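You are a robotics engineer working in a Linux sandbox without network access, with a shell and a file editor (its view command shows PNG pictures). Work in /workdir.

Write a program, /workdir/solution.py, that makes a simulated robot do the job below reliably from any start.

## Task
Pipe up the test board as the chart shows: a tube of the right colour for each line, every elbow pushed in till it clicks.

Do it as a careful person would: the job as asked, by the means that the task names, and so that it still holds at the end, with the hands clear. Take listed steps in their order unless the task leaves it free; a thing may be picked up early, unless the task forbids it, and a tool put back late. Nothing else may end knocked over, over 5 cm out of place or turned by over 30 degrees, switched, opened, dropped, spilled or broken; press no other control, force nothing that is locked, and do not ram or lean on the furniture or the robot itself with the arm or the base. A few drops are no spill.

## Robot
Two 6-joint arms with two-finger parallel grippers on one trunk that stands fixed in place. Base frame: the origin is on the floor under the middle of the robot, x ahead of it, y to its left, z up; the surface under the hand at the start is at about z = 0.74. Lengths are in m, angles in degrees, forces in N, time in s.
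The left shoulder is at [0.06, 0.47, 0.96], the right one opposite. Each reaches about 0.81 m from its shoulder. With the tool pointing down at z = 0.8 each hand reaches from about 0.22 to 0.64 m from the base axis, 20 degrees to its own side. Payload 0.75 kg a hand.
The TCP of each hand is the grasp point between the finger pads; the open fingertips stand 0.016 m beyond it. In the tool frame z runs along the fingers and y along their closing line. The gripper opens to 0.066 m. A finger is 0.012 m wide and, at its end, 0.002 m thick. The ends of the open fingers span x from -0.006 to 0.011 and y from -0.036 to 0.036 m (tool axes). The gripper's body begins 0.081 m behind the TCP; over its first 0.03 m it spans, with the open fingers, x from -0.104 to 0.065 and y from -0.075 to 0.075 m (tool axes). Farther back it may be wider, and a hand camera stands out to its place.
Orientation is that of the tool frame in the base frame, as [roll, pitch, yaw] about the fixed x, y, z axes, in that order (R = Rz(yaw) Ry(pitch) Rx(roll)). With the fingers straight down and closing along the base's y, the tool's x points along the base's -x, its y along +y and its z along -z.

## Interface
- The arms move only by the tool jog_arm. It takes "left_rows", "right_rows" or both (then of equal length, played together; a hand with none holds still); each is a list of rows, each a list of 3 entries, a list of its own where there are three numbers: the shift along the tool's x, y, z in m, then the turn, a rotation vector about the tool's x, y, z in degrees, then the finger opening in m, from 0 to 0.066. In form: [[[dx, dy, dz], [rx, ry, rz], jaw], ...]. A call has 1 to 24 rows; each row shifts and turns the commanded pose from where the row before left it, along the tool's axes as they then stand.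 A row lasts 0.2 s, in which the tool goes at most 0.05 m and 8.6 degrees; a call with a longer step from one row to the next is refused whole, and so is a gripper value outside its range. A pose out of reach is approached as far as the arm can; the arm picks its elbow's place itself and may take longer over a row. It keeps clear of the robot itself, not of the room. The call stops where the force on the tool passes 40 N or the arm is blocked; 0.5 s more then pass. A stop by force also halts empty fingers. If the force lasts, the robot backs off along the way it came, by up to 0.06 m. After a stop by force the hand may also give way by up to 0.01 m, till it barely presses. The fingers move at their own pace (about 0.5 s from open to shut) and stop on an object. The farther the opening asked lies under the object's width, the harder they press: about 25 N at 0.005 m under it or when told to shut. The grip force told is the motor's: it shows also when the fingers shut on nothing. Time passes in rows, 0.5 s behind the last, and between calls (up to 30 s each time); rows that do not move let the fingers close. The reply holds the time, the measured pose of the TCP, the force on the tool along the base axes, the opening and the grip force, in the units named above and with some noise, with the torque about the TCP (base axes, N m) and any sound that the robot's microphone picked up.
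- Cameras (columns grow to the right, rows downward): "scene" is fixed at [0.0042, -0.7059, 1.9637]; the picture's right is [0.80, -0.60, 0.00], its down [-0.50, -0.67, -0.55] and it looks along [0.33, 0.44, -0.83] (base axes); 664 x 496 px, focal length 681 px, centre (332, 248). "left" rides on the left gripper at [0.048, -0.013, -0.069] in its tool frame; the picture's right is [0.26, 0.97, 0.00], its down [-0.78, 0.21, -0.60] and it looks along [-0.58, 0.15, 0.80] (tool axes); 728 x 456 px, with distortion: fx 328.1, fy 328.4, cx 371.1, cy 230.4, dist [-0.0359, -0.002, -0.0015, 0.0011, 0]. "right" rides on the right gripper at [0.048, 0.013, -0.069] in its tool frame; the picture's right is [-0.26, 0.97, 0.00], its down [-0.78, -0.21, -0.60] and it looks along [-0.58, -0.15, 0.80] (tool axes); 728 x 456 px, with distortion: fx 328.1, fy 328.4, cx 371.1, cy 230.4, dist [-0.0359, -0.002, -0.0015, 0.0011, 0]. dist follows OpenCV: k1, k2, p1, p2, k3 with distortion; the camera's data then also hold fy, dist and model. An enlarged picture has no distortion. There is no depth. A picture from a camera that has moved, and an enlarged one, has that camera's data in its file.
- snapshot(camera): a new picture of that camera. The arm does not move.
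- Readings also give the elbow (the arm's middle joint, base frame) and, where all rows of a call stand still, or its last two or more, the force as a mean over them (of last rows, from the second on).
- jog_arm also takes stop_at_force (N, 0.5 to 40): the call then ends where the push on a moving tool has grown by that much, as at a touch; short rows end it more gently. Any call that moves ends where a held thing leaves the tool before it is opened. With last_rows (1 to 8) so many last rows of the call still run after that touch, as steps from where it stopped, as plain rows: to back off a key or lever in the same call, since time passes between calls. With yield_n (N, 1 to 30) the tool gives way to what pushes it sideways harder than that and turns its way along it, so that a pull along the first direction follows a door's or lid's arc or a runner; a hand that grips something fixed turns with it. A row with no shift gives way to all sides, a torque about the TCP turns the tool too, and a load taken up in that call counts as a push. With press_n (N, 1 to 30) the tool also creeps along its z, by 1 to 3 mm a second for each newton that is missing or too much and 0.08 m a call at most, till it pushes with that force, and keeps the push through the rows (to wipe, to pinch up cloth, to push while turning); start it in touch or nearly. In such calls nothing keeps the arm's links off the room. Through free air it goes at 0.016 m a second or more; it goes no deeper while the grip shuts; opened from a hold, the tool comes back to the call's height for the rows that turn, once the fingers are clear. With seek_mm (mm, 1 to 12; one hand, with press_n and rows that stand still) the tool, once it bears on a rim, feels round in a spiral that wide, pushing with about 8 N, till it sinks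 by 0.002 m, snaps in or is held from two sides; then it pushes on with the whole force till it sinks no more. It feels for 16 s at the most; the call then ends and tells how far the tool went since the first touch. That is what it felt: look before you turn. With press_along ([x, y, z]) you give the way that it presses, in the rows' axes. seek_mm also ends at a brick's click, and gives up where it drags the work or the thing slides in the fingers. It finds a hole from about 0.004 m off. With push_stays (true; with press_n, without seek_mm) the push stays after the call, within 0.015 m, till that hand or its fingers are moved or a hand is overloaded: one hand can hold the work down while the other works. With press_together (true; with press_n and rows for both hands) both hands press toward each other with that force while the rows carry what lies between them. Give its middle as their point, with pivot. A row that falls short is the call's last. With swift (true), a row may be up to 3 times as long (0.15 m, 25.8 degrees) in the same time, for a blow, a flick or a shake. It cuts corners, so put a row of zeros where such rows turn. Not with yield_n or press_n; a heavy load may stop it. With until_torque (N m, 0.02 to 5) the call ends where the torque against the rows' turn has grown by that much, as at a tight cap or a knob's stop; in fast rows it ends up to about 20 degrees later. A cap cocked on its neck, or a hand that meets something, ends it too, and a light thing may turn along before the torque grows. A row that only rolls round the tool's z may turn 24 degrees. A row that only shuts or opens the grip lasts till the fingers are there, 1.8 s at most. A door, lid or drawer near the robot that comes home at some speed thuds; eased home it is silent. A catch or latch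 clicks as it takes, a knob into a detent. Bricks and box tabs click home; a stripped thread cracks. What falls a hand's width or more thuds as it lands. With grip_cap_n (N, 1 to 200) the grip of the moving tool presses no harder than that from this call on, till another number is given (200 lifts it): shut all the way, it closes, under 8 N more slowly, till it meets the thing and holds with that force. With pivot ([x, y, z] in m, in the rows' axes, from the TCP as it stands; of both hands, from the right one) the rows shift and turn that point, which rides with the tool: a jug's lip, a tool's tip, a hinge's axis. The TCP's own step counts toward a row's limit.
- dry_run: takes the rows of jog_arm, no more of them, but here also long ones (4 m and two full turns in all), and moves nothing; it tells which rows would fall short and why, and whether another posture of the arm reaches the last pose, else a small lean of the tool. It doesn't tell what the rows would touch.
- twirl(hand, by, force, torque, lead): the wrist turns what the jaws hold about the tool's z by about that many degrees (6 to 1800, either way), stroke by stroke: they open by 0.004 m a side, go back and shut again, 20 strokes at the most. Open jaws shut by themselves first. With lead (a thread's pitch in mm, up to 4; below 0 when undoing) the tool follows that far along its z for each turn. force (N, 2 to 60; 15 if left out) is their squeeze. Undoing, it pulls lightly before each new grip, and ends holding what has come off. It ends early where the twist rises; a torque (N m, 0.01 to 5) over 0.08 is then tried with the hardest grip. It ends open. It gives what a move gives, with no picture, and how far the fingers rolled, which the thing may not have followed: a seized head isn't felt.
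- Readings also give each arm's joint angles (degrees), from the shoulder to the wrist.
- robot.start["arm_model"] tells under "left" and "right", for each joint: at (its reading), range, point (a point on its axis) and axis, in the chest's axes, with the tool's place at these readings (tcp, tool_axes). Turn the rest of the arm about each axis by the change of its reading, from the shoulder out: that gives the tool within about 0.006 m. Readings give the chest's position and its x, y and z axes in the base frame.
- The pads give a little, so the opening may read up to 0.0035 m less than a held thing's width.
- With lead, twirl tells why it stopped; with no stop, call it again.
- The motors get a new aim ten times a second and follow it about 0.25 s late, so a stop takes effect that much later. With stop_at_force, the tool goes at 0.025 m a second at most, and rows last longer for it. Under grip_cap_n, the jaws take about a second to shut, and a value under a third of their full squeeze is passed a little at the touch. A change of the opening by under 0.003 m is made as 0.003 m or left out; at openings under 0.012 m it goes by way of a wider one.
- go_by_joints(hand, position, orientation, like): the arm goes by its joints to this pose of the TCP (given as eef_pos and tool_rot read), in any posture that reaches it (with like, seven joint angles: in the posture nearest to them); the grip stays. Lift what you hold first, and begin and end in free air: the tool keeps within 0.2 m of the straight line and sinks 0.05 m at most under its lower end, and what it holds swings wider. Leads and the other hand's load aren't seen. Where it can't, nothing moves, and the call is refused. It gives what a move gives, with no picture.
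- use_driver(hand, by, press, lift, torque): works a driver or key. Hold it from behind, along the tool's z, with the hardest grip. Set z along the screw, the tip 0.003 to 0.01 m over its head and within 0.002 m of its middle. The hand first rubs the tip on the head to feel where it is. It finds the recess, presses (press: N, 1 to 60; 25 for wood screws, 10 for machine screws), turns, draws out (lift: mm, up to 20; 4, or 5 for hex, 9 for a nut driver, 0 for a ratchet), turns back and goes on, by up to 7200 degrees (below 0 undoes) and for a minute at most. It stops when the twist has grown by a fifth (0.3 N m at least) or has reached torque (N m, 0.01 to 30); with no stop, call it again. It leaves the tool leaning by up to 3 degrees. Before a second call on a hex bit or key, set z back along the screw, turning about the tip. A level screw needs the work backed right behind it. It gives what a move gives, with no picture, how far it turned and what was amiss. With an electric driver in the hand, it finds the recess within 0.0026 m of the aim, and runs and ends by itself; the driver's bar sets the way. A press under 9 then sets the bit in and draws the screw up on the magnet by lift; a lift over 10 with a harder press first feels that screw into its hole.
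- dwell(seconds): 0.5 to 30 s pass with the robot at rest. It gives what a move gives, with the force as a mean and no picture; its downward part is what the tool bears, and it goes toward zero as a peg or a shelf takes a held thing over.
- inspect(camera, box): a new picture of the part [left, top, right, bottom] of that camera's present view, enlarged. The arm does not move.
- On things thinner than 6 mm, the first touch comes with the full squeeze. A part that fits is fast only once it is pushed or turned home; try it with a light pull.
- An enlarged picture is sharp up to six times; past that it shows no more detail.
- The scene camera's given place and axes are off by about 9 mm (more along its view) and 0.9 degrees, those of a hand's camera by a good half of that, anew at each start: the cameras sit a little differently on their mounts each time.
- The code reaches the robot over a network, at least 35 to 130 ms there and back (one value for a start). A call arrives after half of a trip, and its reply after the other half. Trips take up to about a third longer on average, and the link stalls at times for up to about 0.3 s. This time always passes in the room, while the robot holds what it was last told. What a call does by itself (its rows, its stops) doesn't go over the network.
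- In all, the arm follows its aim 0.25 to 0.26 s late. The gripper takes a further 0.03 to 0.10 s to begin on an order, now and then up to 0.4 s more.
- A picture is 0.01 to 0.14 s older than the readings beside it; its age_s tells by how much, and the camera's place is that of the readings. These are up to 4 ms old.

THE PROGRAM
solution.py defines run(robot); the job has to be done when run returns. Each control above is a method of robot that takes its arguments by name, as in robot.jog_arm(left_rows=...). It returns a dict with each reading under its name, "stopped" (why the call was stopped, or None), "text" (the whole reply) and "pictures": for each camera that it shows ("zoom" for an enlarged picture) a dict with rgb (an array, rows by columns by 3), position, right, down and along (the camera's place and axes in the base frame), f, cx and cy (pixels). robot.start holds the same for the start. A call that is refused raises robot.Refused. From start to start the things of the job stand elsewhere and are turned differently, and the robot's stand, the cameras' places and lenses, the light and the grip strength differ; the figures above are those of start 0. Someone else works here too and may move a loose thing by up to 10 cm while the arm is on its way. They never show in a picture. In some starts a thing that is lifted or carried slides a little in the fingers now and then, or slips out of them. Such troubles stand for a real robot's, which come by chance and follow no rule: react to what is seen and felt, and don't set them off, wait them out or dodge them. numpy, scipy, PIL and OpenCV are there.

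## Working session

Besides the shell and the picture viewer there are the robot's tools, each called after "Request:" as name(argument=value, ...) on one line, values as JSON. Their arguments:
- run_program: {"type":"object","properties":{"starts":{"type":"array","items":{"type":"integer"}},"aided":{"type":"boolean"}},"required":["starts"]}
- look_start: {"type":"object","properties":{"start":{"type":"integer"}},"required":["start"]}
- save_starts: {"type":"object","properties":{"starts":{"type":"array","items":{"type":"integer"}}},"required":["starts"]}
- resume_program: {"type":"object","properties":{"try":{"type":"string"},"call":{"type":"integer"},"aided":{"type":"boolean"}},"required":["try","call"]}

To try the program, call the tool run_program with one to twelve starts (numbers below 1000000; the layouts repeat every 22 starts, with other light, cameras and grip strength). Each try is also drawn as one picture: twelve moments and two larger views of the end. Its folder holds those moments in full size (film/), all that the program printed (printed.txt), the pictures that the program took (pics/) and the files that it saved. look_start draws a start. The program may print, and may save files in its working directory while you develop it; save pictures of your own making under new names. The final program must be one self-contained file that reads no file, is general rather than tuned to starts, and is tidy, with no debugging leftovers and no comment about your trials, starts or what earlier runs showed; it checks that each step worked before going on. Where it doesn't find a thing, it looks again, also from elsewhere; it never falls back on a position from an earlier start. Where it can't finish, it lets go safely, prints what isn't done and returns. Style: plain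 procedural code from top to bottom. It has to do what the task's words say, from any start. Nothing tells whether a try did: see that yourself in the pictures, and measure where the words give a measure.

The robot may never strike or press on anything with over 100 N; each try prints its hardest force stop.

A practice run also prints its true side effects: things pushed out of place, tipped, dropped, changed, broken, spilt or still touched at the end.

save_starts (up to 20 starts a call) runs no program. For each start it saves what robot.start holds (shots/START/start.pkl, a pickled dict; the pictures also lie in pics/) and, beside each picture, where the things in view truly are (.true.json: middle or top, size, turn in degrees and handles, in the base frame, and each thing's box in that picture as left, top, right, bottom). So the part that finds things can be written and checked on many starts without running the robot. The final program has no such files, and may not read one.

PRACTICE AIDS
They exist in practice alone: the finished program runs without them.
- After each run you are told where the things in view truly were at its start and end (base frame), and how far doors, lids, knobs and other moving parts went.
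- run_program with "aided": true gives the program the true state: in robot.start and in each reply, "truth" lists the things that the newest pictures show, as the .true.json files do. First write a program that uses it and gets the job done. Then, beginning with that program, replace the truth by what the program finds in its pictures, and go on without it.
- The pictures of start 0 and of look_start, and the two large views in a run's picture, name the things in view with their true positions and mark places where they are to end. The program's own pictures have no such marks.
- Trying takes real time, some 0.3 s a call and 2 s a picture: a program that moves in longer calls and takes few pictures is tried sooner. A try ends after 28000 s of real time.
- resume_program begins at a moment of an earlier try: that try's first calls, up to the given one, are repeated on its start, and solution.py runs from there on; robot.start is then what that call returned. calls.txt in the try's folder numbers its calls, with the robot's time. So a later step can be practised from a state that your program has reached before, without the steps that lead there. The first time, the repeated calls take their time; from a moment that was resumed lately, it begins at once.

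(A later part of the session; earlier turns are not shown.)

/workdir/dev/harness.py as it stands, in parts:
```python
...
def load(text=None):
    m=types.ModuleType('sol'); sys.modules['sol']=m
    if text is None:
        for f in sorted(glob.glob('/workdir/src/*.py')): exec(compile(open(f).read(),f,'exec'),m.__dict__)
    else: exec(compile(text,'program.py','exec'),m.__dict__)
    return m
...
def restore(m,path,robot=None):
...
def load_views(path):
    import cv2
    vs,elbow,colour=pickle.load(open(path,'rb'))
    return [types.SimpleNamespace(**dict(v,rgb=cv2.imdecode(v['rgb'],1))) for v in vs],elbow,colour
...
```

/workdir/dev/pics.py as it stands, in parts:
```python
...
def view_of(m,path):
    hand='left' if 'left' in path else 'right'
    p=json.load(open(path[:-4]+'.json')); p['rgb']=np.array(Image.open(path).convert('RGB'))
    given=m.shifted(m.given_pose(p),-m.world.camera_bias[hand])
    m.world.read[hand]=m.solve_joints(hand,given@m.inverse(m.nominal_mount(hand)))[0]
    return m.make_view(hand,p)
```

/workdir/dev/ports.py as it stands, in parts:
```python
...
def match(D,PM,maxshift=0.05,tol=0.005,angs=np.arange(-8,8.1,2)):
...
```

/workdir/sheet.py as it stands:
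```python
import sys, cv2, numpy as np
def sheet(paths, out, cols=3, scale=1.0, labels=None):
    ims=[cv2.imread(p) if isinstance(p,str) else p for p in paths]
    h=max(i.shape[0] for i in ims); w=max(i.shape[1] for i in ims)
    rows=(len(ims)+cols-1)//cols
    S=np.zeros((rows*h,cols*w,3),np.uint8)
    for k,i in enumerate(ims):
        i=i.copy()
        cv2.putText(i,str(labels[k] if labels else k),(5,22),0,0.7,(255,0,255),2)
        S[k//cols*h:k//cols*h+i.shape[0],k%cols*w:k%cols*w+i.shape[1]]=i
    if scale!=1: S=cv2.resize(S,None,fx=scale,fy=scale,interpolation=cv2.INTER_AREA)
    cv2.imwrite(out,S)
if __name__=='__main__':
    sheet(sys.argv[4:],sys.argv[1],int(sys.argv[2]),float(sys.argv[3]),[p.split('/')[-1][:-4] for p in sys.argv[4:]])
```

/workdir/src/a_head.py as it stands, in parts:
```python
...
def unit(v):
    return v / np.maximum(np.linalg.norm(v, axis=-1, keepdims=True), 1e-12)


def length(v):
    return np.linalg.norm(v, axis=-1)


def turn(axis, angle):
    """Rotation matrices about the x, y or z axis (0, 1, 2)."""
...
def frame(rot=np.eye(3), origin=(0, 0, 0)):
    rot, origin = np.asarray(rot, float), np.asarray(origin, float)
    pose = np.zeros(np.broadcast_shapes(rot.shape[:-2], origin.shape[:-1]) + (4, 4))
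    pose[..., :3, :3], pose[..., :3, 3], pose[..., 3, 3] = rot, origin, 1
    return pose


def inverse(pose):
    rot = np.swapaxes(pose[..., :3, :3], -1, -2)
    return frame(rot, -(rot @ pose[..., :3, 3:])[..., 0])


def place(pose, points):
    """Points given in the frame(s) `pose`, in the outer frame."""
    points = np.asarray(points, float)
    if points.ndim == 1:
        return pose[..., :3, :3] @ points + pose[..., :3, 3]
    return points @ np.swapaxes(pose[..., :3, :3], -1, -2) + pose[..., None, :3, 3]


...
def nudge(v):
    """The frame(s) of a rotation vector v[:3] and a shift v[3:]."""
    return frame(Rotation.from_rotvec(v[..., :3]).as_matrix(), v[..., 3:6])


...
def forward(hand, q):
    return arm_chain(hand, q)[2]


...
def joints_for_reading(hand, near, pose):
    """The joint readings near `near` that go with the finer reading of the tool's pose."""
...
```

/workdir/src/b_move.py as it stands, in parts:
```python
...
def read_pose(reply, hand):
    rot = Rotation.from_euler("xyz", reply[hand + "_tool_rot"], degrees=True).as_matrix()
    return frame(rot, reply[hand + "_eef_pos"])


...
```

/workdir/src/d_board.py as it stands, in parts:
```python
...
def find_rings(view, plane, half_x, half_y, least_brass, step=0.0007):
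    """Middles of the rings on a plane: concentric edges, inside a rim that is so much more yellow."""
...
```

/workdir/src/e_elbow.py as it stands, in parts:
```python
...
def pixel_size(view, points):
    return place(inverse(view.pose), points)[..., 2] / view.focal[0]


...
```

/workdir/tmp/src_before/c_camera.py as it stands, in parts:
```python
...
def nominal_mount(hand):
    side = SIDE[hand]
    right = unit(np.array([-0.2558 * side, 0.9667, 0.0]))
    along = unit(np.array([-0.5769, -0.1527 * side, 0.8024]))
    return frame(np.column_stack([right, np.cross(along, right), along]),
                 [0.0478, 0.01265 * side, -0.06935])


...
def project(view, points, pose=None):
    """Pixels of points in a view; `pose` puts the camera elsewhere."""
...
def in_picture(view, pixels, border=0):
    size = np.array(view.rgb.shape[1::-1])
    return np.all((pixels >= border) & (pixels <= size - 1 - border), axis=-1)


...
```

```bash
cd /workdir; python3 dev/presses.py 035 "c['snap'] is not None" | awk 'NR%3==0' | cut -c1-110
```

```text
10 433 2 0.87 xy-0,-0 s1 2.3 4.5 7.6 13.0!
10 778 A 0.64 xy-0,-0 s1 3.1 3.3 5.0 8.8 11.2 13.7 14.3 14.4 14.4!
10 1183 2 0.88 xy1,-0 s3 2.4 4.7 8.1 13.6!
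10 1916 A 0.93 xy0,0 s1 2.6 2.8 4.3 6.9 12.8!
11 224 2 0.59 xy3,2 s5 2.3 5.3 6.3 8.1 12.2!
11 932 A 0.83 xy-1,-0 s2 2.4 3.0 6.4 8.3 12.4!
11 1582 2 0.63 xy0,4 s1 2.5 5.6 6.7 12.2!
11 2134 A 0.77 xy-0,0 s2 3.8 6.8 8.8 13.2!
11 5352 2 0.77 xy1,1 s4 3.3 3.5 4.6 7.8 13.3!
110 429 A 0.88 xy0,-0 s2 3.7 4.1 7.1 9.0 13.3!
110 856 A 0.89 xy-0,0 s1 2.5 3.7 5.0 9.1 10.6 14.2!
110 1797 2 0.89 xy-0,0 s2 4.6 6.4 8.4 11.6 13.6!
110 2079 A 0.75 xy0,-0 s1 3.9 6.6 9.3 13.4!
111 693 2 0.86 xy-0,-0 s5 3.2 4.2 6.9 8.5 9.5 13.2!
111 1610 A 0.79 xy0,0 s3 2.6 3.8 7.0 8.9 13.8!
111 2568 2 0.81 xy-0,-0 s2 2.4 3.2 8.0 9.7 10.4 13.0!
112 354 2 0.89 xy-0,-0 s2 2.7 3.9 7.4 8.9 13.5!
112 1262 2 0.64 xy0,0 s2 2.6 3.8 7.1 9.4 13.3!
112 1576 A 0.78 xy1,-1 s6 3.1 3.1 5.2 6.6 10.2!
112 3191 2 0.83 xy0,0 s2 3.3 3.4 5.9 8.9 9.0 9.6 14.0!
112 4066 A 0.88 xy-0,0 s2 2.4 4.3 8.3 10.3 14.3!
113 329 A 0.92 xy-0,0 s3 2.4 3.4 6.6 8.6 13.3
113 906 2 0.88 xy0,-0 s6 3.1 4.7 5.2 8.0 9.4 9.8 13.7!
113 1691 A 0.80 xy-0,0 s4 3.7 7.1 8.9 13.5!
113 2468 2 0.83 xy1,0 s2 2.6 3.9 6.9 9.1 13.2!
113 2892 A 0.72 xy0,0 s4 4.2 8.5 8.9 9.4 13.4!
12 430 2 0.91 xy0,-0 s2 3.1 4.6 8.2 13.6!
12 618 A 0.88 xy0,0 s1 2.9 5.0 7.1 9.7 11.0 12.1 13.5!
12 920 2 0.81 xy-1,0 s2 2.6 3.6 6.9 8.2 8.2 9.0 12.9!
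12 1094 A 0.87 xy0,-0 s3 2.9 4.0 6.5 8.7 9.2 9.9 13.8!
14 255 2 0.90 xy-1,0 s5 2.6 4.4 6.8 7.8 9.4 10.4 11.2 12.2 14.7!
14 660 A 0.95 xy0,1 s2 3.2 4.0 6.6 8.8 9.3 13.5!
14 1024 2 0.82 xy0,-0 s4 2.6 4.0 7.4 8.7 9.2 13.0!
14 2674 A 0.77 xy-0,-0 s2 3.5 5.3 8.1 9.1 13.2!
14 3485 2 0.72 xy-1,-1 s4 2.7 3.3 5.1 7.0 7.3 8.8 9.8 15.2!
14 4219 2 0.52 xy-1,-2 s5 2.8 5.7 6.4 7.6 8.0 12.1!
19 276 A 0.94 xy-0,-1 s2 2.8 4.3 7.2 8.8 13.1!
19 690 2 0.87 xy-0,0 s5 3.5 4.5 8.0 9.4 13.5!
19 1307 2 0.69 xy0,2 s1 4.6 4.9 5.5 10.9 12.7 13.7 17.3!
19 2840 A 0.60 xy-0,0 s1 5.2 10.6 16.8!
27 565 A 0.85 xy0,-0 s2 2.8 4.3 7.1 8.9 13.2!
27 834 2 0.83 xy1,-0 s2 2.2 3.2 7.1 8.4 9.5 14.0!
27 1291 A 0.79 xy1,-2 s4 2.3 5.5 7.1 11.5!
27 1957 2 0.84 xy-0,-0 s1 3.5 6.4 9.1 13.1!
27 2312 A 0.61 xy1,0 s3 2.9 3.8 6.8 8.0 8.6 11.2!
35 460 2 0.72 xy0,-1 s1 4.3 4.6 5.7 8.2 14.8!
35 652 A 0.87 xy-0,-0 s1 3.0 3.2 4.2 9.0 13.3!
35 1043 2 0.81 xy-0,0 s4 2.4 3.3 5.5 6.7 7.7 10.0 10.4 12.2 16.4!
35 3496 A 0.85 xy-1,-1 s1 2.9 3.7 4.6 7.5 9.4 14.9!
9 455 2 0.80 xy0,-0 s2 3.0 4.4 7.2 8.8 13.4!
9 660 A 0.49 xy1,-1 s3 4.7 5.0 5.9 8.6 9.8 13.7!
9 1204 2 0.78 xy-0,-0 s2 3.2 5.9 7.0 10.8!
9 1453 A 0.92 xy-1,-0 s3 2.2 6.1 7.5 8.4 12.7!
```

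```bash
cd /workdir; cat > dev/near.py <<'EOT'
"""near.py RUN KIND start@call ...: print the overlay files of that kind just before the calls"""
import sys,glob
for a in sys.argv[3:]:
    s,n=a.split('@'); fs=[f for f in sorted(glob.glob(f'/workdir/runs/{sys.argv[1]}_start{s}/n*_{sys.argv[2]}.jpg')) if int(f.split('/n')[-1][:4])<=int(n)]
    print(fs[-1])
EOT
python3 sheet.py tmp/a.png 2 0.66 $(python3 dev/near.py 035 refit 9@431 9@848 27@872 27@2164 10@2065 19@1281 19@2765 11@473 14@557 111@319)
```

```text
(no output)
```

View /workdir/tmp/a.png

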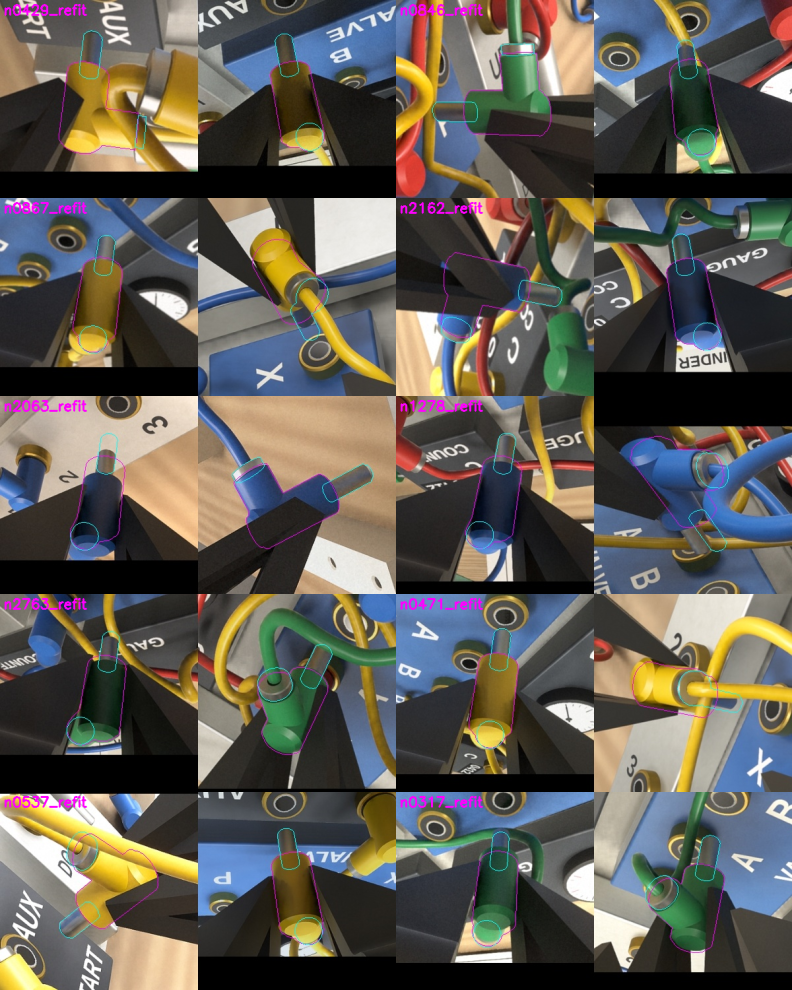

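```bash
cd /workdir; cat > tmp/t.py <<'EOT'
from harness import *; import cv2
m=load(); rows=[]
for a in '27@267 27@1642 35@1800 19@806 11@2341 112@944'.split():
    s,n=a.split('@'); f=f'/workdir/runs/035_start{s}/v{int(n):04d}_LOST.pkl'
    vs,elbow,colour=load_views(f); ims=[]
    for v in vs[:4]:
        im=v.rgb.copy(); p=m.project(v,elbow[None,:3,3])[0]; r=0.085/m.pixel_size(v,elbow[:3,3])
        cv2.circle(im,p.astype(int).tolist(),int(r),(255,0,255),2); cv2.putText(im,a+colour,(5,25),0,0.9,(255,0,255),2)
        ims.append(cv2.resize(im,None,fx=.6,fy=.6,interpolation=cv2.INTER_AREA))
    rows.append(np.hstack(ims))
cv2.imwrite('/workdir/tmp/a.png',np.vstack(rows)[...,::-1])
EOT
dev/py tmp/t.py; python3 dev/short.py 035_start35 035_start19
```

```text
035_start35 / l:r[A,UP]rx3@120 +x2 / r:g[B,DOWN]r@352 +x2 / r:y[AUX,C]r@519 noway@533 +x2 / l:b[2,P]r@677 + NOCLICK@830 + / l:b[IN,1]l@885 + left@1102 slip@1104 the elbow has come o@1120 / r:b[IN,1]l@1155 LOSTx2@1192 noway@1231 LOSTx3@1256 / r:b[IN,1]l@1348 missT@1359 / r:b[3,G]r@1394 LOST@1419 / r:b[IN,1]l@1455 FORCE@1463 / r:b[IN,1]l@1497 FORCE@1506 / r:b[IN,1]l@1541 + / l:y[OUT,X]r@1677 LOSTx6@1800 / r:y[OUT,X]r@1953 missE@2037 NOCLICKx3@2116 NOBOREx2@2337 NOCLICKx4@2483 LOSTx3@2615 / r:y[OUT,X]r@2687 missE@2740 LOSTx6@2812 / r:y[OUT,X]r@2972 LOST@3043 slip@3106 / r:b[3,G]r@3158 LOST@3253 NOCLICK@3316 + NOCLICKx2@3386 reach@3458 + notubex13@3505
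035_start19 / l:r[A,UP]r@119 +x2 / r:y[AUX,C]r@303 +x2 / l:b[2,1]lx3@468 NOCLICK@682 +x2 / l:y[OUT,X]l@763 LOSTx2@806 + NOCLICKx3@966 FORCEx4@1055 slip@1064 / l:y[OUT,X]l@1098 LOST@1123 / r:b[P,G]l@1172 NOCLICK@1296 + NOCLICKx4@1351 + / r:g[DOWN,B]lx2@1529 FORCEx6@1735 / r:g[DOWN,B]lx2@1802 NOCLICK@2056 FORCEx4@2133 left@2170 slip@2172 / r:g[DOWN,B]lx2@2208 nofree@2311 missE@2434 + NOCLICK@2512 FORCEx3@2534 slip@2542 / r:g[DOWN,B]l@2577 noway@2606 / r:g[DOWN,B]l@2641 noway@2665 / r:g[DOWN,B]l@2699 NOCLICKx3@2757 + / l:y[OUT,X]l@2880 LOST@2908 / r:y[OUT,X]l@2941 LOST@2968 / l:b[IN,3]l@3020 LOST@3132 slip@3202 + NOCLICK@3284 FORCE@3314 + / l:y[OUT,X]l@3357 LOST@3383 / l:y[OUT,X]l@3417 FORCE@3426 / l:y[OUT,X]l@3460 notubex2@3530 !!IndexError: index 19 is out of bounds for axis 0 with size 19@
```

View /workdir/tmp/a.png

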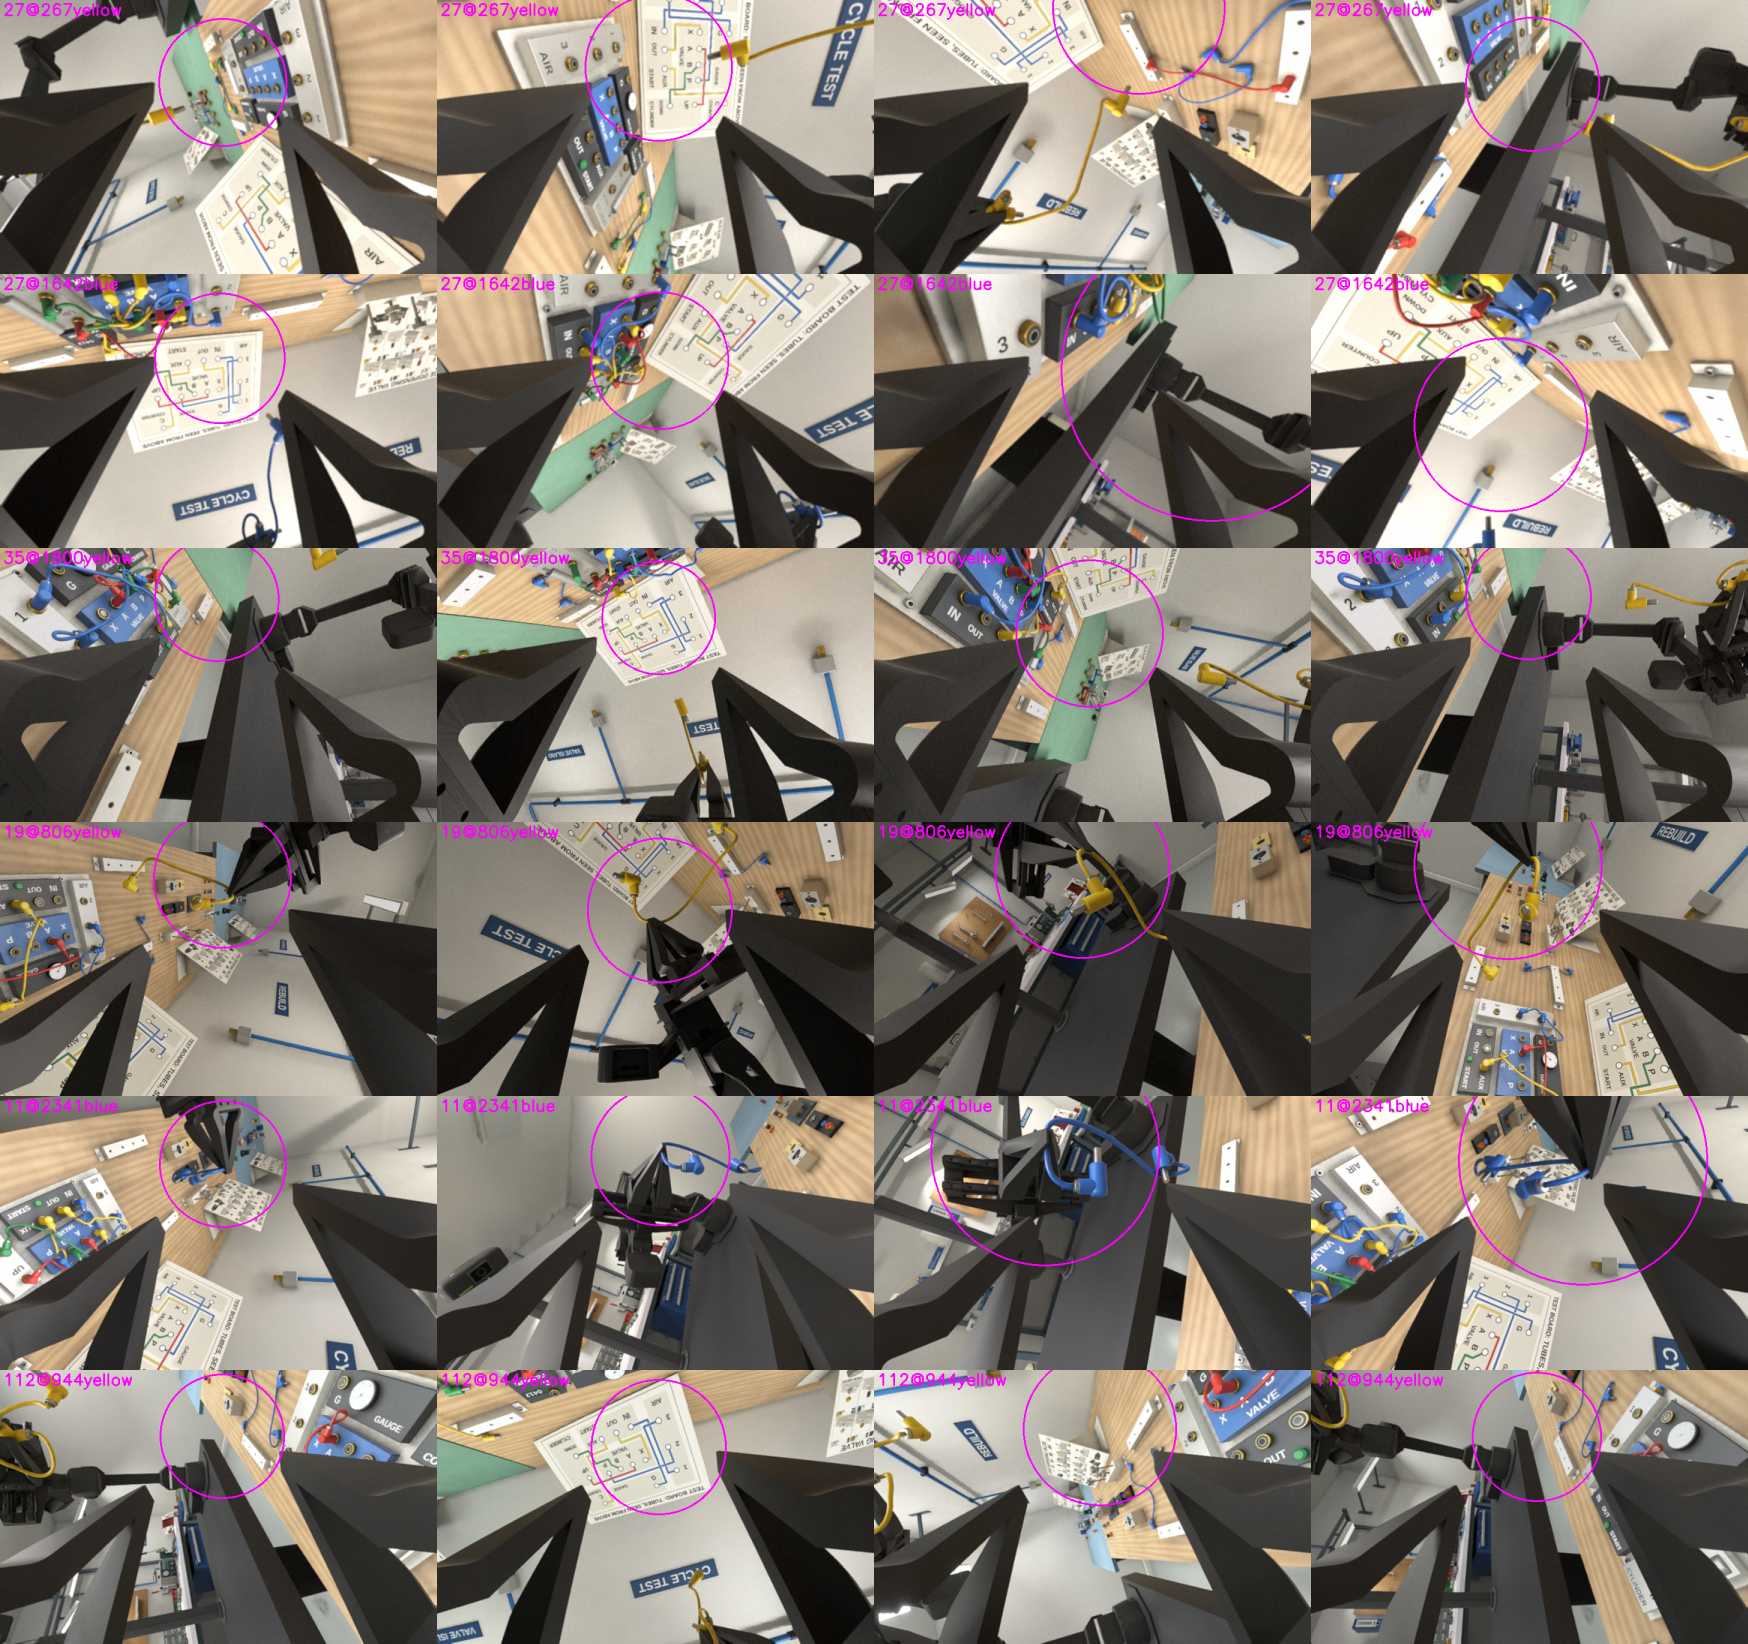

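```bash
cd /workdir; cat > tmp/t.py <<'EOT'
import re,glob,collections
C=collections.Counter(); ex=collections.defaultdict(list)
for d in sorted(glob.glob('/workdir/runs/035*')):
    sh=[];st=''
    for l in open(d+'/log.txt'):
        m=re.match(r'\[(\d+) \d+s\] +(\S+) ?(.*)',l)
        if not m: continue
        n,k,r=m.groups()
        if k=='==': st=''.join(sorted(x[0] for x in re.findall(r": '(\w+)'",r)))+'A'*('anchor' in r)
        if k=='swing': sh=[]
        if k=='hanging': sh.append(float(r.split()[1]))
        if k=='LOST':
            key=(st,'none' if not sh else 'low' if max(sh)<0.3 else 'mid'); C[key]+=1; ex[key].append(d.split('start')[-1]+'@'+n)
for k,v in sorted(C.items()): print(k,v,' '.join(ex[k][::max(1,len(ex[k])//8)]))
EOT
dev/py tmp/t.py; python3 sheet.py tmp/a.png 3 0.62 $(python3 dev/near.py 035 hanging 19@806 11@2341 11@2370 11@600 110@1230 110@1474 112@683 113@1156 14@3228 35@1192 19@1123 19@2908)
```

```text
('', 'mid') 3 19@2908 19@2968 19@3383
('A', 'low') 1 35@1419
('A', 'mid') 2 112@3262 19@1123
('A', 'none') 1 113@1031
('b', 'low') 24 11@2822 11@3086 111@2820 111@3122 112@1867 112@2264 112@2982 27@1642
('b', 'mid') 32 10@670 11@3287 11@3841 111@3345 112@2080 112@2954 19@887 27@408
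('b', 'none') 48 11@2721 11@5042 111@3315 112@1060 112@2425 112@4254 35@1826 35@2660
('s', 'low') 4 11@2432 11@2479 11@2507 11@2561
('s', 'none') 2 11@2455 11@2535
('t', 'mid') 6 11@2341 11@2373 111@3553 113@471 19@806 35@3043
('t', 'none') 1 111@3575
('tA', 'low') 11 110@1474 110@1499 110@1529 110@1602 112@3651 112@3679 35@1192 35@1221 35@1256 35@1281 35@1310
('tA', 'mid') 24 11@600 110@1345 111@864 112@741 112@3409 112@3562 113@1156 113@2828
('tA', 'none') 8 110@1230 110@1255 110@1276 110@1298 110@1321 14@3274 14@3302 14@3327
```

View /workdir/tmp/a.png

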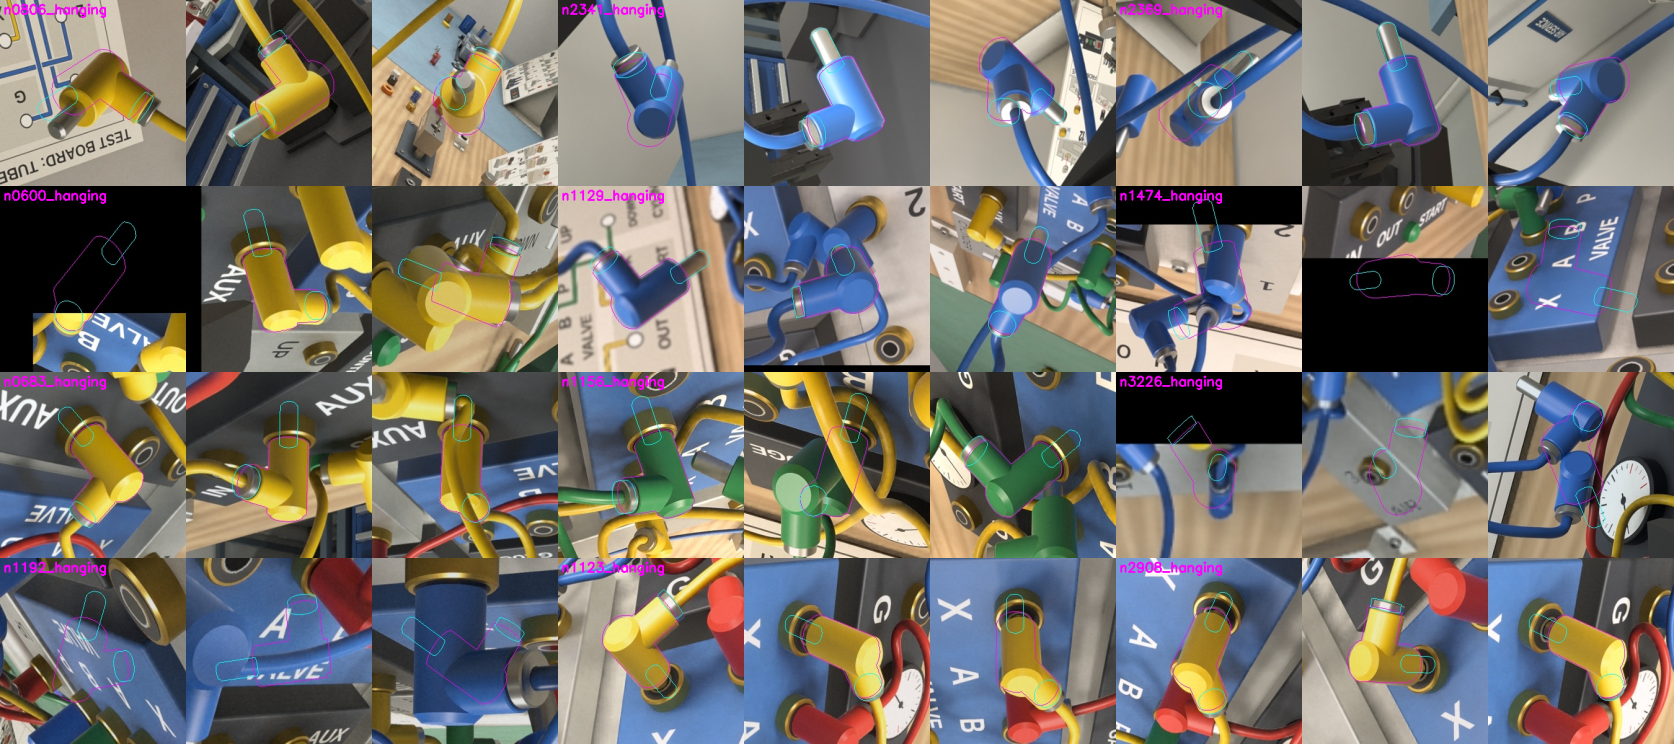

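```bash
cd /workdir; cat dev/armfit2.py | head -70; cat dev/ba.py | head -60; ls runs/035_start9/pics | wc -l; ls runs/035_start9/pics | sed -n 200,230p | tr '\n' ' '; cat runs/035_start9/pics/$(ls runs/035_start9/pics | grep zoom.json | sed -n 20p)
```

```text
from armfit import *
D=pickle.load(open('obs2.pkl','rb'))
def fit(st,feats,key='q',show=False):
    F,obs=D[st]; n=6+6*len(feats)
    def res(x):
        Fb=T(Rz(x[0]),x[1:4]); Fb=T(Fb[:3,:3]@F[:3,:3],F[:3,3]+x[1:4]); r=[]
        for o in obs:
            y=x[4:][(o['h']=='left')*n:][:n]
            q=o[key]+sum(y[6+6*i:12+6*i]*f(o) for i,f in enumerate(feats))
            C=fk(o['h'],q)@CAM[o['h']]@dT(y[:6]); C=inv(Fb)@C
            E=C@inv(o['B']); r.append(np.r_[E[:3,3]*1000/0.5,np.degrees(Ro.from_matrix(E[:3,:3]).as_rotvec())/0.2])
        return np.r_[np.ravel(r),x[4:]*10]
    s=least_squares(res,np.zeros(4+2*n),loss='soft_l1')
    r=s.fun[:6*len(obs)].reshape(-1,6)*[.5,.5,.5,.2,.2,.2]
    print(st,'rms',np.sqrt((r**2).mean(0)).round(2),'z',F[2,3]+s.x[3])
    if show:
      for a in (0,1):
        y=s.x[4:][a*n:][:n]; print('  cam',np.degrees(y[:3]).round(2),(y[3:6]*1000).round(1))
        for i in range(len(feats)): print('    ',np.degrees(y[6+6*i:12+6*i]).round(2))
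    return s,r
one=lambda o:1; tau=lambda o:o['tau']; sg=lambda o:np.tanh(o['tau']/0.02); dr=lambda o:o['dir']
if __name__=='__main__':
  for st in D:
    fit(st,[one]); fit(st,[one,tau],show=True); fit(st,[one,tau],'qcam'); fit(st,[one,tau,sg,dr],show=True)
from ports import *
out=pickle.load(open('obs.pkl','rb'))
P=PM.copy()
allo=[(out[st][0],o) for st in out for o in out[st][1] if len(o['ids'])>=7]
for F,o in allo: o['B']=inv(F)@o['C']
from scipy.sparse import lil_matrix
def res(x):
    P=x[:42].reshape(14,3); r=[(P-PM).ravel()*30]
    for k,(F,o) in enumerate(allo): r.append((project(o['p'],o['B']@dT(x[42+6*k:48+6*k]),P[o['ids']])-o['uv']).ravel())
    return np.concatenate(r)
x=np.r_[PM.ravel(),np.zeros(6*len(allo))]; S=lil_matrix((len(res(x)),len(x))); S[:,:42]=1; i=42
for k,(F,o) in enumerate(allo): S[i:i+2*len(o['ids']),42+6*k:48+6*k]=1; i+=2*len(o['ids'])
s=least_squares(res,x,jac_sparsity=S,loss='soft_l1',f_scale=0.3,x_scale='jac',max_nfev=40)
P=s.x[:42].reshape(14,3); print(np.median(np.abs(s.fun)),np.percentile(np.abs(s.fun),95))
P=P-(P[0]+P[3])/2; a=np.arctan2(*(P[3]-P[0])[1::-1]); P=P@Rz(a)
for n,p in zip(NAMES,P): print(n,(p*1000).round(1))
pickle.dump(P,open('P.pkl','wb'))
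1188
112_right.png 1131_zoom.json 1131_zoom.png 1132_zoom.json 1132_zoom.png 1134_zoom.json 1134_zoom.png 1135_zoom.json 1135_zoom.png 1148_zoom.json 1148_zoom.png 1149_zoom.json 1149_zoom.png 114_right.json 114_right.png 1152_zoom.json 1152_zoom.png 1153_zoom.json 1153_zoom.png 1155_zoom.json 1155_zoom.png 1163_zoom.json 1163_zoom.png 1164_zoom.json 1164_zoom.png 1166_zoom.json 1166_zoom.png 1167_zoom.json 1167_zoom.png 116_right.json 116_right.png {"position": [0.4378, 0.2403, 0.9894], "right": [0.6831, 0.0967, -0.724], "down": [0.6875, 0.2494, 0.6821], "along": [0.2465, -0.9635, 0.1039], "f": 780.0, "cx": 372.6, "cy": 561.2, "age_s": 0.125}
```

```bash
cd /workdir; cat > tmp/t.py <<'EOT'
from harness import *; from pics import *; import cv2,sys
m=load(); m.note=lambda *a,**k:None; W=m.world
part=int(sys.argv[1]); out={}
for d in sorted(glob.glob('/workdir/runs/035_start*'))[part::2]:
    restore(m,sorted(glob.glob(d+'/cp*.pkl'))[0]); obs=[]
    fs=sorted([f for f in glob.glob(d+'/pics/*.png') if ('left' in f or 'right' in f) and '/000_' not in f],key=lambda f:int(f.split('/')[-1].split('_')[0]))
    for f in fs[:260]:
        v=view_of(m,f)
        for name,plane,pts in (('board',W.board,m.PORT_POINTS),('chart',W.chart[0],m.CHART_POINTS)):
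            P=m.place(plane,pts); s=m.unit(v.pose[:3,3]-plane[:3,3]); dist=m.length(v.pose[:3,3]-plane[:3,3])
            if s@plane[:3,2]<0.35 or dist>0.55 or m.in_picture(v,m.project(v,P),5).sum()<6 or m.place(m.inverse(v.pose),P)[:,2].min()<0.03: continue
            sc=1.0 if name=='board' else 1.4; pl=plane@np.diag([sc,sc,sc,1])
            rings=m.find_rings(v,pl,0.145,0.11,0.04 if name=='board' else -1)*sc
            if len(rings)<6: continue
            sh=(rings[:,None]-pts).reshape(-1,3); sh=sh[m.length(sh)<0.02]
            if not len(sh): continue
            g=m.length((pts+sh[:,None])[:,:,None]-rings); k=np.maximum(0,1-(g.min(2)/0.004)**2).sum(1).argmax(); g=g[k]
            ids=np.nonzero(g.min(1)<0.003)[0]
            if len(ids)>=6: obs.append(dict(hand=v.hand,read=v.read,what=name,ids=ids,uv=m.project(v,m.place(plane,rings[g[ids].argmin(1)])),lens=m.Record(focal=v.focal,centre=v.centre,dist=v.dist),n=int(f.split('/')[-1].split('_')[0])))
    out[d.split('/')[-1]]=dict(obs=obs,cal=W.calibration,chart=W.chart[0],board=W.board,shoulder=W.shoulder)
    print(d.split('/')[-1],len(fs),sum(o['what']=='board' for o in obs),sum(o['what']=='chart' for o in obs),flush=True)
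pickle.dump(out,open(f'/workdir/tmp/obs{part}.pkl','wb'))
EOT
cat dev/py; (T=560 dev/py tmp/t.py 0 &  T=560 dev/py tmp/t.py 1; wait)
```

```text
#!/bin/bash
rm -f /workdir/tmp/a.png; ulimit -v 2500000; OMP_NUM_THREADS=1 OPENBLAS_NUM_THREADS=1 PYTHONPATH=/workdir/dev:/workdir:$PYTHONPATH timeout ${T:-300} python3 -u "$@" 2>&1
035_start10 231 37 30
035_start11 747 92 48
035_start110 602 45 74
035_start111 714 71 64
035_start112 934 103 56
035_start113 514 74 54
035_start12 168 33 13
035_start14 496 44 30
035_start19 646 38 37
035_start27 346 38 48
035_start35 994 32 47
035_start9 212 35 28
```

```bash
cd /workdir; cat > dev/flex.py <<'EOT'
from harness import *
m=load(); W=m.world; DEG=m.DEG
D={**pickle.load(open('/workdir/tmp/obs0.pkl','rb')),**pickle.load(open('/workdir/tmp/obs1.pkl','rb'))}
def torques(hand,q,com=(0,0,-0.12)):
    "gravity moment arms about each joint of the hand's weight (m)"
    P=m.place(m.forward(hand,q[:,None]+np.vstack([np.zeros(6),1e-5*np.eye(6)])),np.array(com,float))
    return -(P[:,1:,2]-P[:,:1,2])/1e-5
def setup(k,sel=lambda o:True):
    R=D[k]; W.shoulder=R['shoulder']; S={}
    for h in m.HANDS:
        O=[o for o in R['obs'] if o['hand']==h and sel(o)]
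        idx=np.concatenate([np.full(len(o['ids']),i) for i,o in enumerate(O)])
        S[h]=dict(O=O,q=np.array([o['read'] for o in O]),idx=idx,uv=np.vstack([o['uv'] for o in O]),lens=O[0]['lens'],
                  pts=np.vstack([(m.PORT_POINTS if o['what']=='board' else m.CHART_POINTS)[o['ids']] for o in O]),chart=np.array([o['what']=='chart' for o in O])[idx])
    return R,S
arm=[1*DEG,0.6*DEG,0.8*DEG,2.5*DEG,2*DEG,2.5*DEG]+[0.4*DEG]*3+[0.005]*3
SP=np.array([0.3,0.1,0.1,0.0007]+2*arm+[0.05]*3+[0.01]*3+[0.01])
def errors(R,S,x,F):
    board=m.frame(m.turn(2,x[0]-np.pi/2),x[1:4]+[0.46,-0.03,0.773]); chart=R['chart']@m.nudge(x[28:34]); out=[]
    for i,(h,at) in enumerate(zip(m.HANDS,(4,16))):
        s=S[h]; q=s['q']+x[at:at+6]
        if F:
            nf=len(s['F']); y=x[35:].reshape(2,nf,6)[i]; q=q+(y[:,None]*s['F']).sum(0)
        C=m.inverse(m.forward(h,q)@m.nominal_mount(h)@m.nudge(x[at+6:at+12]))[s['idx']]
        P=np.where(s['chart'][:,None],m.place(chart,s['pts']*(1+x[34])),m.place(board,s['pts']))
        L=np.einsum('nij,nj->ni',C[:,:3,:3],P)+C[:,:3,3]
        out.append(m.project(s['lens'],L,np.eye(4))-s['uv'])
    return np.vstack(out)
def fit(R,S,feats=(),sp=(),x0=None):
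    for h in m.HANDS: S[h]['F']=np.array([f(h,S[h]['q']) for f in feats])
    spread=np.concatenate([SP]+2*[np.full(6,s) for s in sp]); x=np.zeros(len(spread)); x[:28]=R['cal']
    for slack in (8,4,2,1.5,1,1,1):
        e=errors(R,S,x,feats); J=np.array([(errors(R,S,x+1e-6*d,feats)-e).ravel()/1e-6 for d in np.eye(len(x))])
        w=np.repeat(1/(1+(m.length(e)/slack)**2),2)/0.5**2/8
        x=x-np.linalg.solve((J*w)@J.T+np.diag(spread**-2),(J*w)@e.ravel()+x/spread**2)
    return x,errors(R,S,x,feats)
def per_view(S,e):
    out=[];at=0
    for h in m.HANDS:
        s=S[h]; ee=e[at:at+len(s['idx'])]; at+=len(s['idx'])
        out+=[np.median(ee[s['idx']==i],axis=0) for i in range(len(s['O']))]
    return np.array(out)
def pct(v): return np.percentile(m.length(v),[50,80,95]).round(2)
EOT
cat > tmp/t.py <<'EOT'
from flex import *
tau=lambda h,q:torques(h,q,(-0.01,0,-0.12))
sg=lambda h,q:np.tanh(tau(h,q)/0.005)
for k in D:
    R,S=setup(k); x=np.zeros(35); x[:28]=R['cal']
    x1,e1=fit(R,S); x[28:]=x1[28:]; e0=errors(R,S,x,())
    x2,e2=fit(R,S,[tau],[0.2]); x3,e3=fit(R,S,[tau,sg],[0.2,0.005])
    print(k[9:],*[pct(per_view(S,e)) for e in (e0,e1,e2,e3)],(x2[35:]/DEG).round(0))
EOT
dev/py tmp/t.py
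```

```text
10 [2.2  3.28 4.99] [0.71 1.23 1.94] [0.67 1.06 1.91] [0.6  1.05 1.68] [ 0.  0. -0. -3. -3.  2.  0.  0.  0.  2.  1. -3.]
110 [0.75 1.21 1.61] [0.21 0.36 0.51] [0.19 0.34 0.49] [0.18 0.35 0.48] [ 0.  0. -0. -0. -0.  1.  0. -0. -0.  0. -0.  1.]
112 [1.33 2.03 3.13] [0.33 0.55 0.83] [0.33 0.51 0.86] [0.32 0.53 0.79] [ 0. -0. -0. -2. -1. -1.  0.  0.  0.  1.  0.  9.]
12 [0.45 0.73 1.37] [0.26 0.47 0.62] [0.23 0.42 0.6 ] [0.25 0.46 0.56] [ 0.  0.  0.  0. -1.  3.  0. -0. -1. -0. -0.  0.]
19 [1.51 2.8  4.23] [0.85 1.65 2.31] [0.75 1.44 2.02] [0.74 1.29 1.76] [  0.   1.  -0.   3.   0.   2.   0.   0.  -0.   0.  -1. -14.]
35 [1.3  2.13 2.48] [0.56 0.96 1.34] [0.48 0.89 1.27] [0.51 0.87 1.32] [ 0. -0.  0. -0. -2. -2.  0.  0.  0.  3.  1.  1.]
11 [1.74 2.79 3.89] [0.59 0.93 1.52] [0.52 0.96 1.44] [0.5  0.96 1.47] [ 0.  0. -0.  3.  2.  5.  0. -0.  0.  0. -1.  1.]
111 [0.84 1.53 2.08] [0.3  0.47 0.72] [0.28 0.44 0.71] [0.28 0.45 0.71] [ 0. -0.  0.  1.  1.  6.  0. -0.  0.  0. -0. -0.]
113 [0.79 1.76 2.72] [0.29 0.5  0.79] [0.26 0.45 0.67] [0.26 0.43 0.67] [ 0.  0. -0.  1.  1.  2.  0.  0. -0. -1. -1. -3.]
14 [1.05 2.06 2.61] [0.39 0.67 0.95] [0.39 0.62 0.92] [0.37 0.61 0.94] [ 0. -0. -0.  1.  1.  1.  0. -0.  0.  1. -0. -1.]
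27 [2.96 4.77 7.41] [0.68 1.05 1.7 ] [0.48 0.86 1.56] [0.48 0.78 1.48] [ 0.  1. -1. -3. -2.  3.  0.  0. -1.  2.  1.  7.]
9 [0.83 1.65 3.42] [0.58 0.99 1.75] [0.44 0.89 1.28] [0.4  0.76 1.3 ] [ 0. -1.  1.  4.  2.  8.  0.  0. -0.  1. -0.  5.]
```

```bash
cd /workdir; cat > tmp/t.py <<'EOT'
from flex import *
import flex
def chain(hand,q,g):
    "g: 7 nudges, one before each joint and after the last"
    side=m.SIDE[hand]; N=m.nudge(g)
    T=m.frame(origin=W.shoulder[hand])@N[0]@m.frame(m.turn(2,side*q[:,0]))@N[1]@m.frame(m.turn(1,q[:,1]))@m.frame(origin=m.UPPER_ARM)@N[2]@m.frame(m.turn(1,q[:,2]))@m.frame(origin=[0,0,m.FOREARM])@N[3]
    return T@m.frame(m.turn(2,side*q[:,3]))@N[4]@m.frame(m.turn(1,q[:,4]))@N[5]@m.frame(m.turn(2,side*q[:,5]))@m.frame(origin=[0,0,m.WRIST_TO_TCP])
def err(R,S,x,kind):
    board=m.frame(m.turn(2,x[0]-np.pi/2),x[1:4]+[0.46,-0.03,0.773]); chart=R['chart']@m.nudge(x[28:34]); out=[]
    for i,(h,at) in enumerate(zip(m.HANDS,(4,16))):
        s=S[h]; q=s['q']+x[at:at+6]; y=x[35:].reshape(2,-1)[i]; g=np.zeros((6,6)); lens=s['lens']
        if kind=='gain': q=q+y*(s['q']-s['q'].mean(0))
        if kind=='sin': q=q+y[:6]*np.sin(s['q'])+y[6:]*np.cos(s['q'])
        if kind=='base': g[0]=y
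        if kind=='len': g[:,3:]=y.reshape(6,3)
        if kind=='skew': g[:,:3]=y.reshape(6,3)
        if kind=='lens': lens=m.Record(focal=lens.focal*(1+y[0]),centre=lens.centre+300*y[1:3],dist=np.array(lens.dist)+[y[3],y[4],0,0,0])
        C=m.inverse(chain(h,q,g)@m.nominal_mount(h)@m.nudge(x[at+6:at+12]))[s['idx']]
        P=np.where(s['chart'][:,None],m.place(chart,s['pts']*(1+x[34])),m.place(board,s['pts']))
        out.append(m.project(lens,np.einsum('nij,nj->ni',C[:,:3,:3],P)+C[:,:3,3],np.eye(4))-s['uv'])
    return np.vstack(out)
K=dict(none=(1,1),gain=(6,.02),sin=(12,.02),base=(6,.01),len=(18,.005),skew=(18,.01),lens=(5,.02))
def fit(R,S,kind):
    spread=np.r_[SP,np.full(2*K[kind][0],K[kind][1])]; x=np.zeros(len(spread)); x[:28]=R['cal']
    for slack in (8,4,2,1,1):
        e=err(R,S,x,kind); J=np.array([(err(R,S,x+1e-6*d,kind)-e).ravel()/1e-6 for d in np.eye(len(x))])
        w=np.repeat(1/(1+(m.length(e)/slack)**2),2)/0.5**2/8
        x=x-np.linalg.solve((J*w)@J.T+np.diag(spread**-2),(J*w)@e.ravel()+x/spread**2)
    return x,err(R,S,x,kind)
if __name__=='__main__':
  print(list(K))
  for k in D:
    R,S=setup(k); print(k[9:],*[np.percentile(m.length(fit(R,S,kind)[1]),[50,90]).round(2) for kind in K])
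EOT
cp tmp/t.py dev/flex2.py; dev/py tmp/t.py
```

```text
['none', 'gain', 'sin', 'base', 'len', 'skew', 'lens']
10 [0.79 1.79] [0.73 1.56] [0.72 1.52] [0.67 1.62] [0.7  1.63] [0.71 1.49] [0.79 1.77]
110 [0.29 0.67] [0.28 0.63] [0.27 0.61] [0.27 0.63] [0.28 0.6 ] [0.28 0.61] [0.27 0.64]
112 [0.43 1.03] [0.42 0.96] [0.39 0.89] [0.3  0.66] [0.4  0.92] [0.29 0.63] [0.43 1.05]
12 [0.35 0.72] [0.32 0.68] [0.3  0.62] [0.31 0.66] [0.31 0.64] [0.33 0.65] [0.34 0.69]
19 [0.89 1.99] [0.79 1.75] [0.79 1.59] [0.81 1.89] [0.74 1.79] [0.82 1.75] [0.87 2.08]
35 [0.63 1.37] [0.55 1.32] [0.53 1.25] [0.56 1.34] [0.52 1.16] [0.52 1.17] [0.61 1.33]
11 [0.65 1.4 ] [0.62 1.34] [0.58 1.35] [0.58 1.29] [0.6  1.35] [0.54 1.24] [0.63 1.31]
111 [0.44 0.9 ] [0.4  0.85] [0.4  0.85] [0.3  0.65] [0.38 0.81] [0.38 0.77] [0.42 0.89]
113 [0.37 0.84] [0.35 0.76] [0.34 0.73] [0.27 0.68] [0.32 0.72] [0.31 0.7 ] [0.36 0.76]
14 [0.48 1.  ] [0.45 0.92] [0.42 0.9 ] [0.42 0.87] [0.43 0.92] [0.4 0.9] [0.47 0.98]
27 [0.72 1.44] [0.62 1.25] [0.55 1.16] [0.47 1.11] [0.58 1.23] [0.49 1.1 ] [0.68 1.43]
9 [0.67 1.47] [0.58 1.37] [0.53 1.34] [0.52 1.34] [0.53 1.36] [0.49 1.28] [0.65 1.47]
```

```bash
cd /workdir; cat > tmp/t.py <<'EOT'
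from flex import *
import json
def recs(k):
    f=open(f'/workdir/runs/{k}/rec.pkl','rb'); out=[]
    try:
        while True: out.append(pickle.load(f))
    except EOFError: return out
for k in D:
    R,S=setup(k); rec=recs(k); F={}
    for h in m.HANDS:
        Q=np.array([np.delete(r['r'][h+'_joint angles'],2)*DEG for r in rec]); dirs=[];dq=[];ages=[]
        for o in S[h]['O']:
            gap=np.abs(Q-o['read']).max(1); i=np.nonzero(gap<gap.min()+0.15*DEG)[0][0]
            dirs.append(np.tanh((Q[i]-Q[i-1])/(1*DEG))); dq.append(o['read']-m.joints_for_reading(h,Q[i],m.read_pose(rec[i]['r'],h)))
            ages.append(json.load(open(f"/workdir/runs/{k}/pics/{o['n']:03d}_{h}.json"))['age_s'])
        F[h]=np.array(dirs),np.array(dq),np.array(ages)
    x1,e1=fit(R,S); x2,e2=fit(R,S,[lambda h,q:F[h][0]],[0.005])
    print(k[9:],np.percentile(m.length(e1),[50,90]).round(2),np.percentile(m.length(e2),[50,90]).round(2),(x2[35:]/DEG).round(2),'age',[F[h][2].mean().round(2) for h in m.HANDS],np.abs(F['left'][1]/DEG).mean().round(3))
EOT
dev/py tmp/t.py
```

```text
10 [0.78 1.8 ] [0.66 1.29] [ 0.01 -0.09 -0.08 -0.11 -0.04  0.06  0.02  0.01 -0.03 -0.09 -0.02 -0.02] age [np.float64(0.13), np.float64(0.13)] 0.063
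110 [0.29 0.67] [0.28 0.63] [ 0.    0.   -0.   -0.    0.    0.01 -0.   -0.01  0.   -0.02  0.01  0.  ] age [np.float64(0.03), np.float64(0.04)] 0.073
112 [0.43 1.04] [0.42 1.  ] [ 0.   -0.02 -0.    0.   -0.02  0.02  0.   -0.    0.   -0.02 -0.01 -0.02] age [np.float64(0.04), np.float64(0.03)] 0.06
12 [0.35 0.72] [0.31 0.65] [-0.02 -0.02 -0.03 -0.04 -0.02  0.06  0.01  0.    0.01 -0.02  0.02 -0.02] age [np.float64(0.04), np.float64(0.03)] 0.15
19 [0.87 2.03] [0.61 1.49] [-0.   -0.   -0.05 -0.1  -0.03 -0.07  0.02  0.   -0.05 -0.15 -0.04  0.  ] age [np.float64(0.12), np.float64(0.12)] 0.059
35 [0.63 1.37] [0.47 1.33] [ 0.02  0.   -0.01 -0.05  0.   -0.02  0.    0.02 -0.01 -0.05 -0.01 -0.04] age [np.float64(0.12), np.float64(0.11)] 0.085
11 [0.65 1.4 ] [0.53 1.23] [ 0.    0.01 -0.04 -0.06 -0.04 -0.05  0.01  0.   -0.01 -0.05 -0.01 -0.01] age [np.float64(0.11), np.float64(0.12)] 0.098
111 [0.44 0.9 ] [0.42 0.92] [-0.    0.   -0.   -0.02 -0.01 -0.01 -0.   -0.   -0.   -0.01 -0.01 -0.  ] age [np.float64(0.03), np.float64(0.03)] 0.078
113 [0.37 0.84] [0.36 0.79] [ 0.    0.02  0.01 -0.02 -0.   -0.    0.   -0.   -0.01 -0.01  0.01 -0.  ] age [np.float64(0.03), np.float64(0.03)] 0.06
14 [0.48 1.  ] [0.44 0.93] [ 0.    0.01 -0.01 -0.05 -0.01  0.02  0.02  0.    0.01 -0.   -0.01 -0.02] age [np.float64(0.1), np.float64(0.1)] 0.089
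27 [0.72 1.45] [0.65 1.39] [ 0.02 -0.01 -0.01  0.02  0.01  0.05  0.    0.03 -0.01 -0.05 -0.   -0.04] age [np.float64(0.12), np.float64(0.12)] 0.069
9 [0.66 1.48] [0.62 1.39] [ 0.01  0.02 -0.01 -0.03 -0.05  0.    0.02 -0.02  0.   -0.05  0.01 -0.01] age [np.float64(0.12), np.float64(0.12)] 0.085
```

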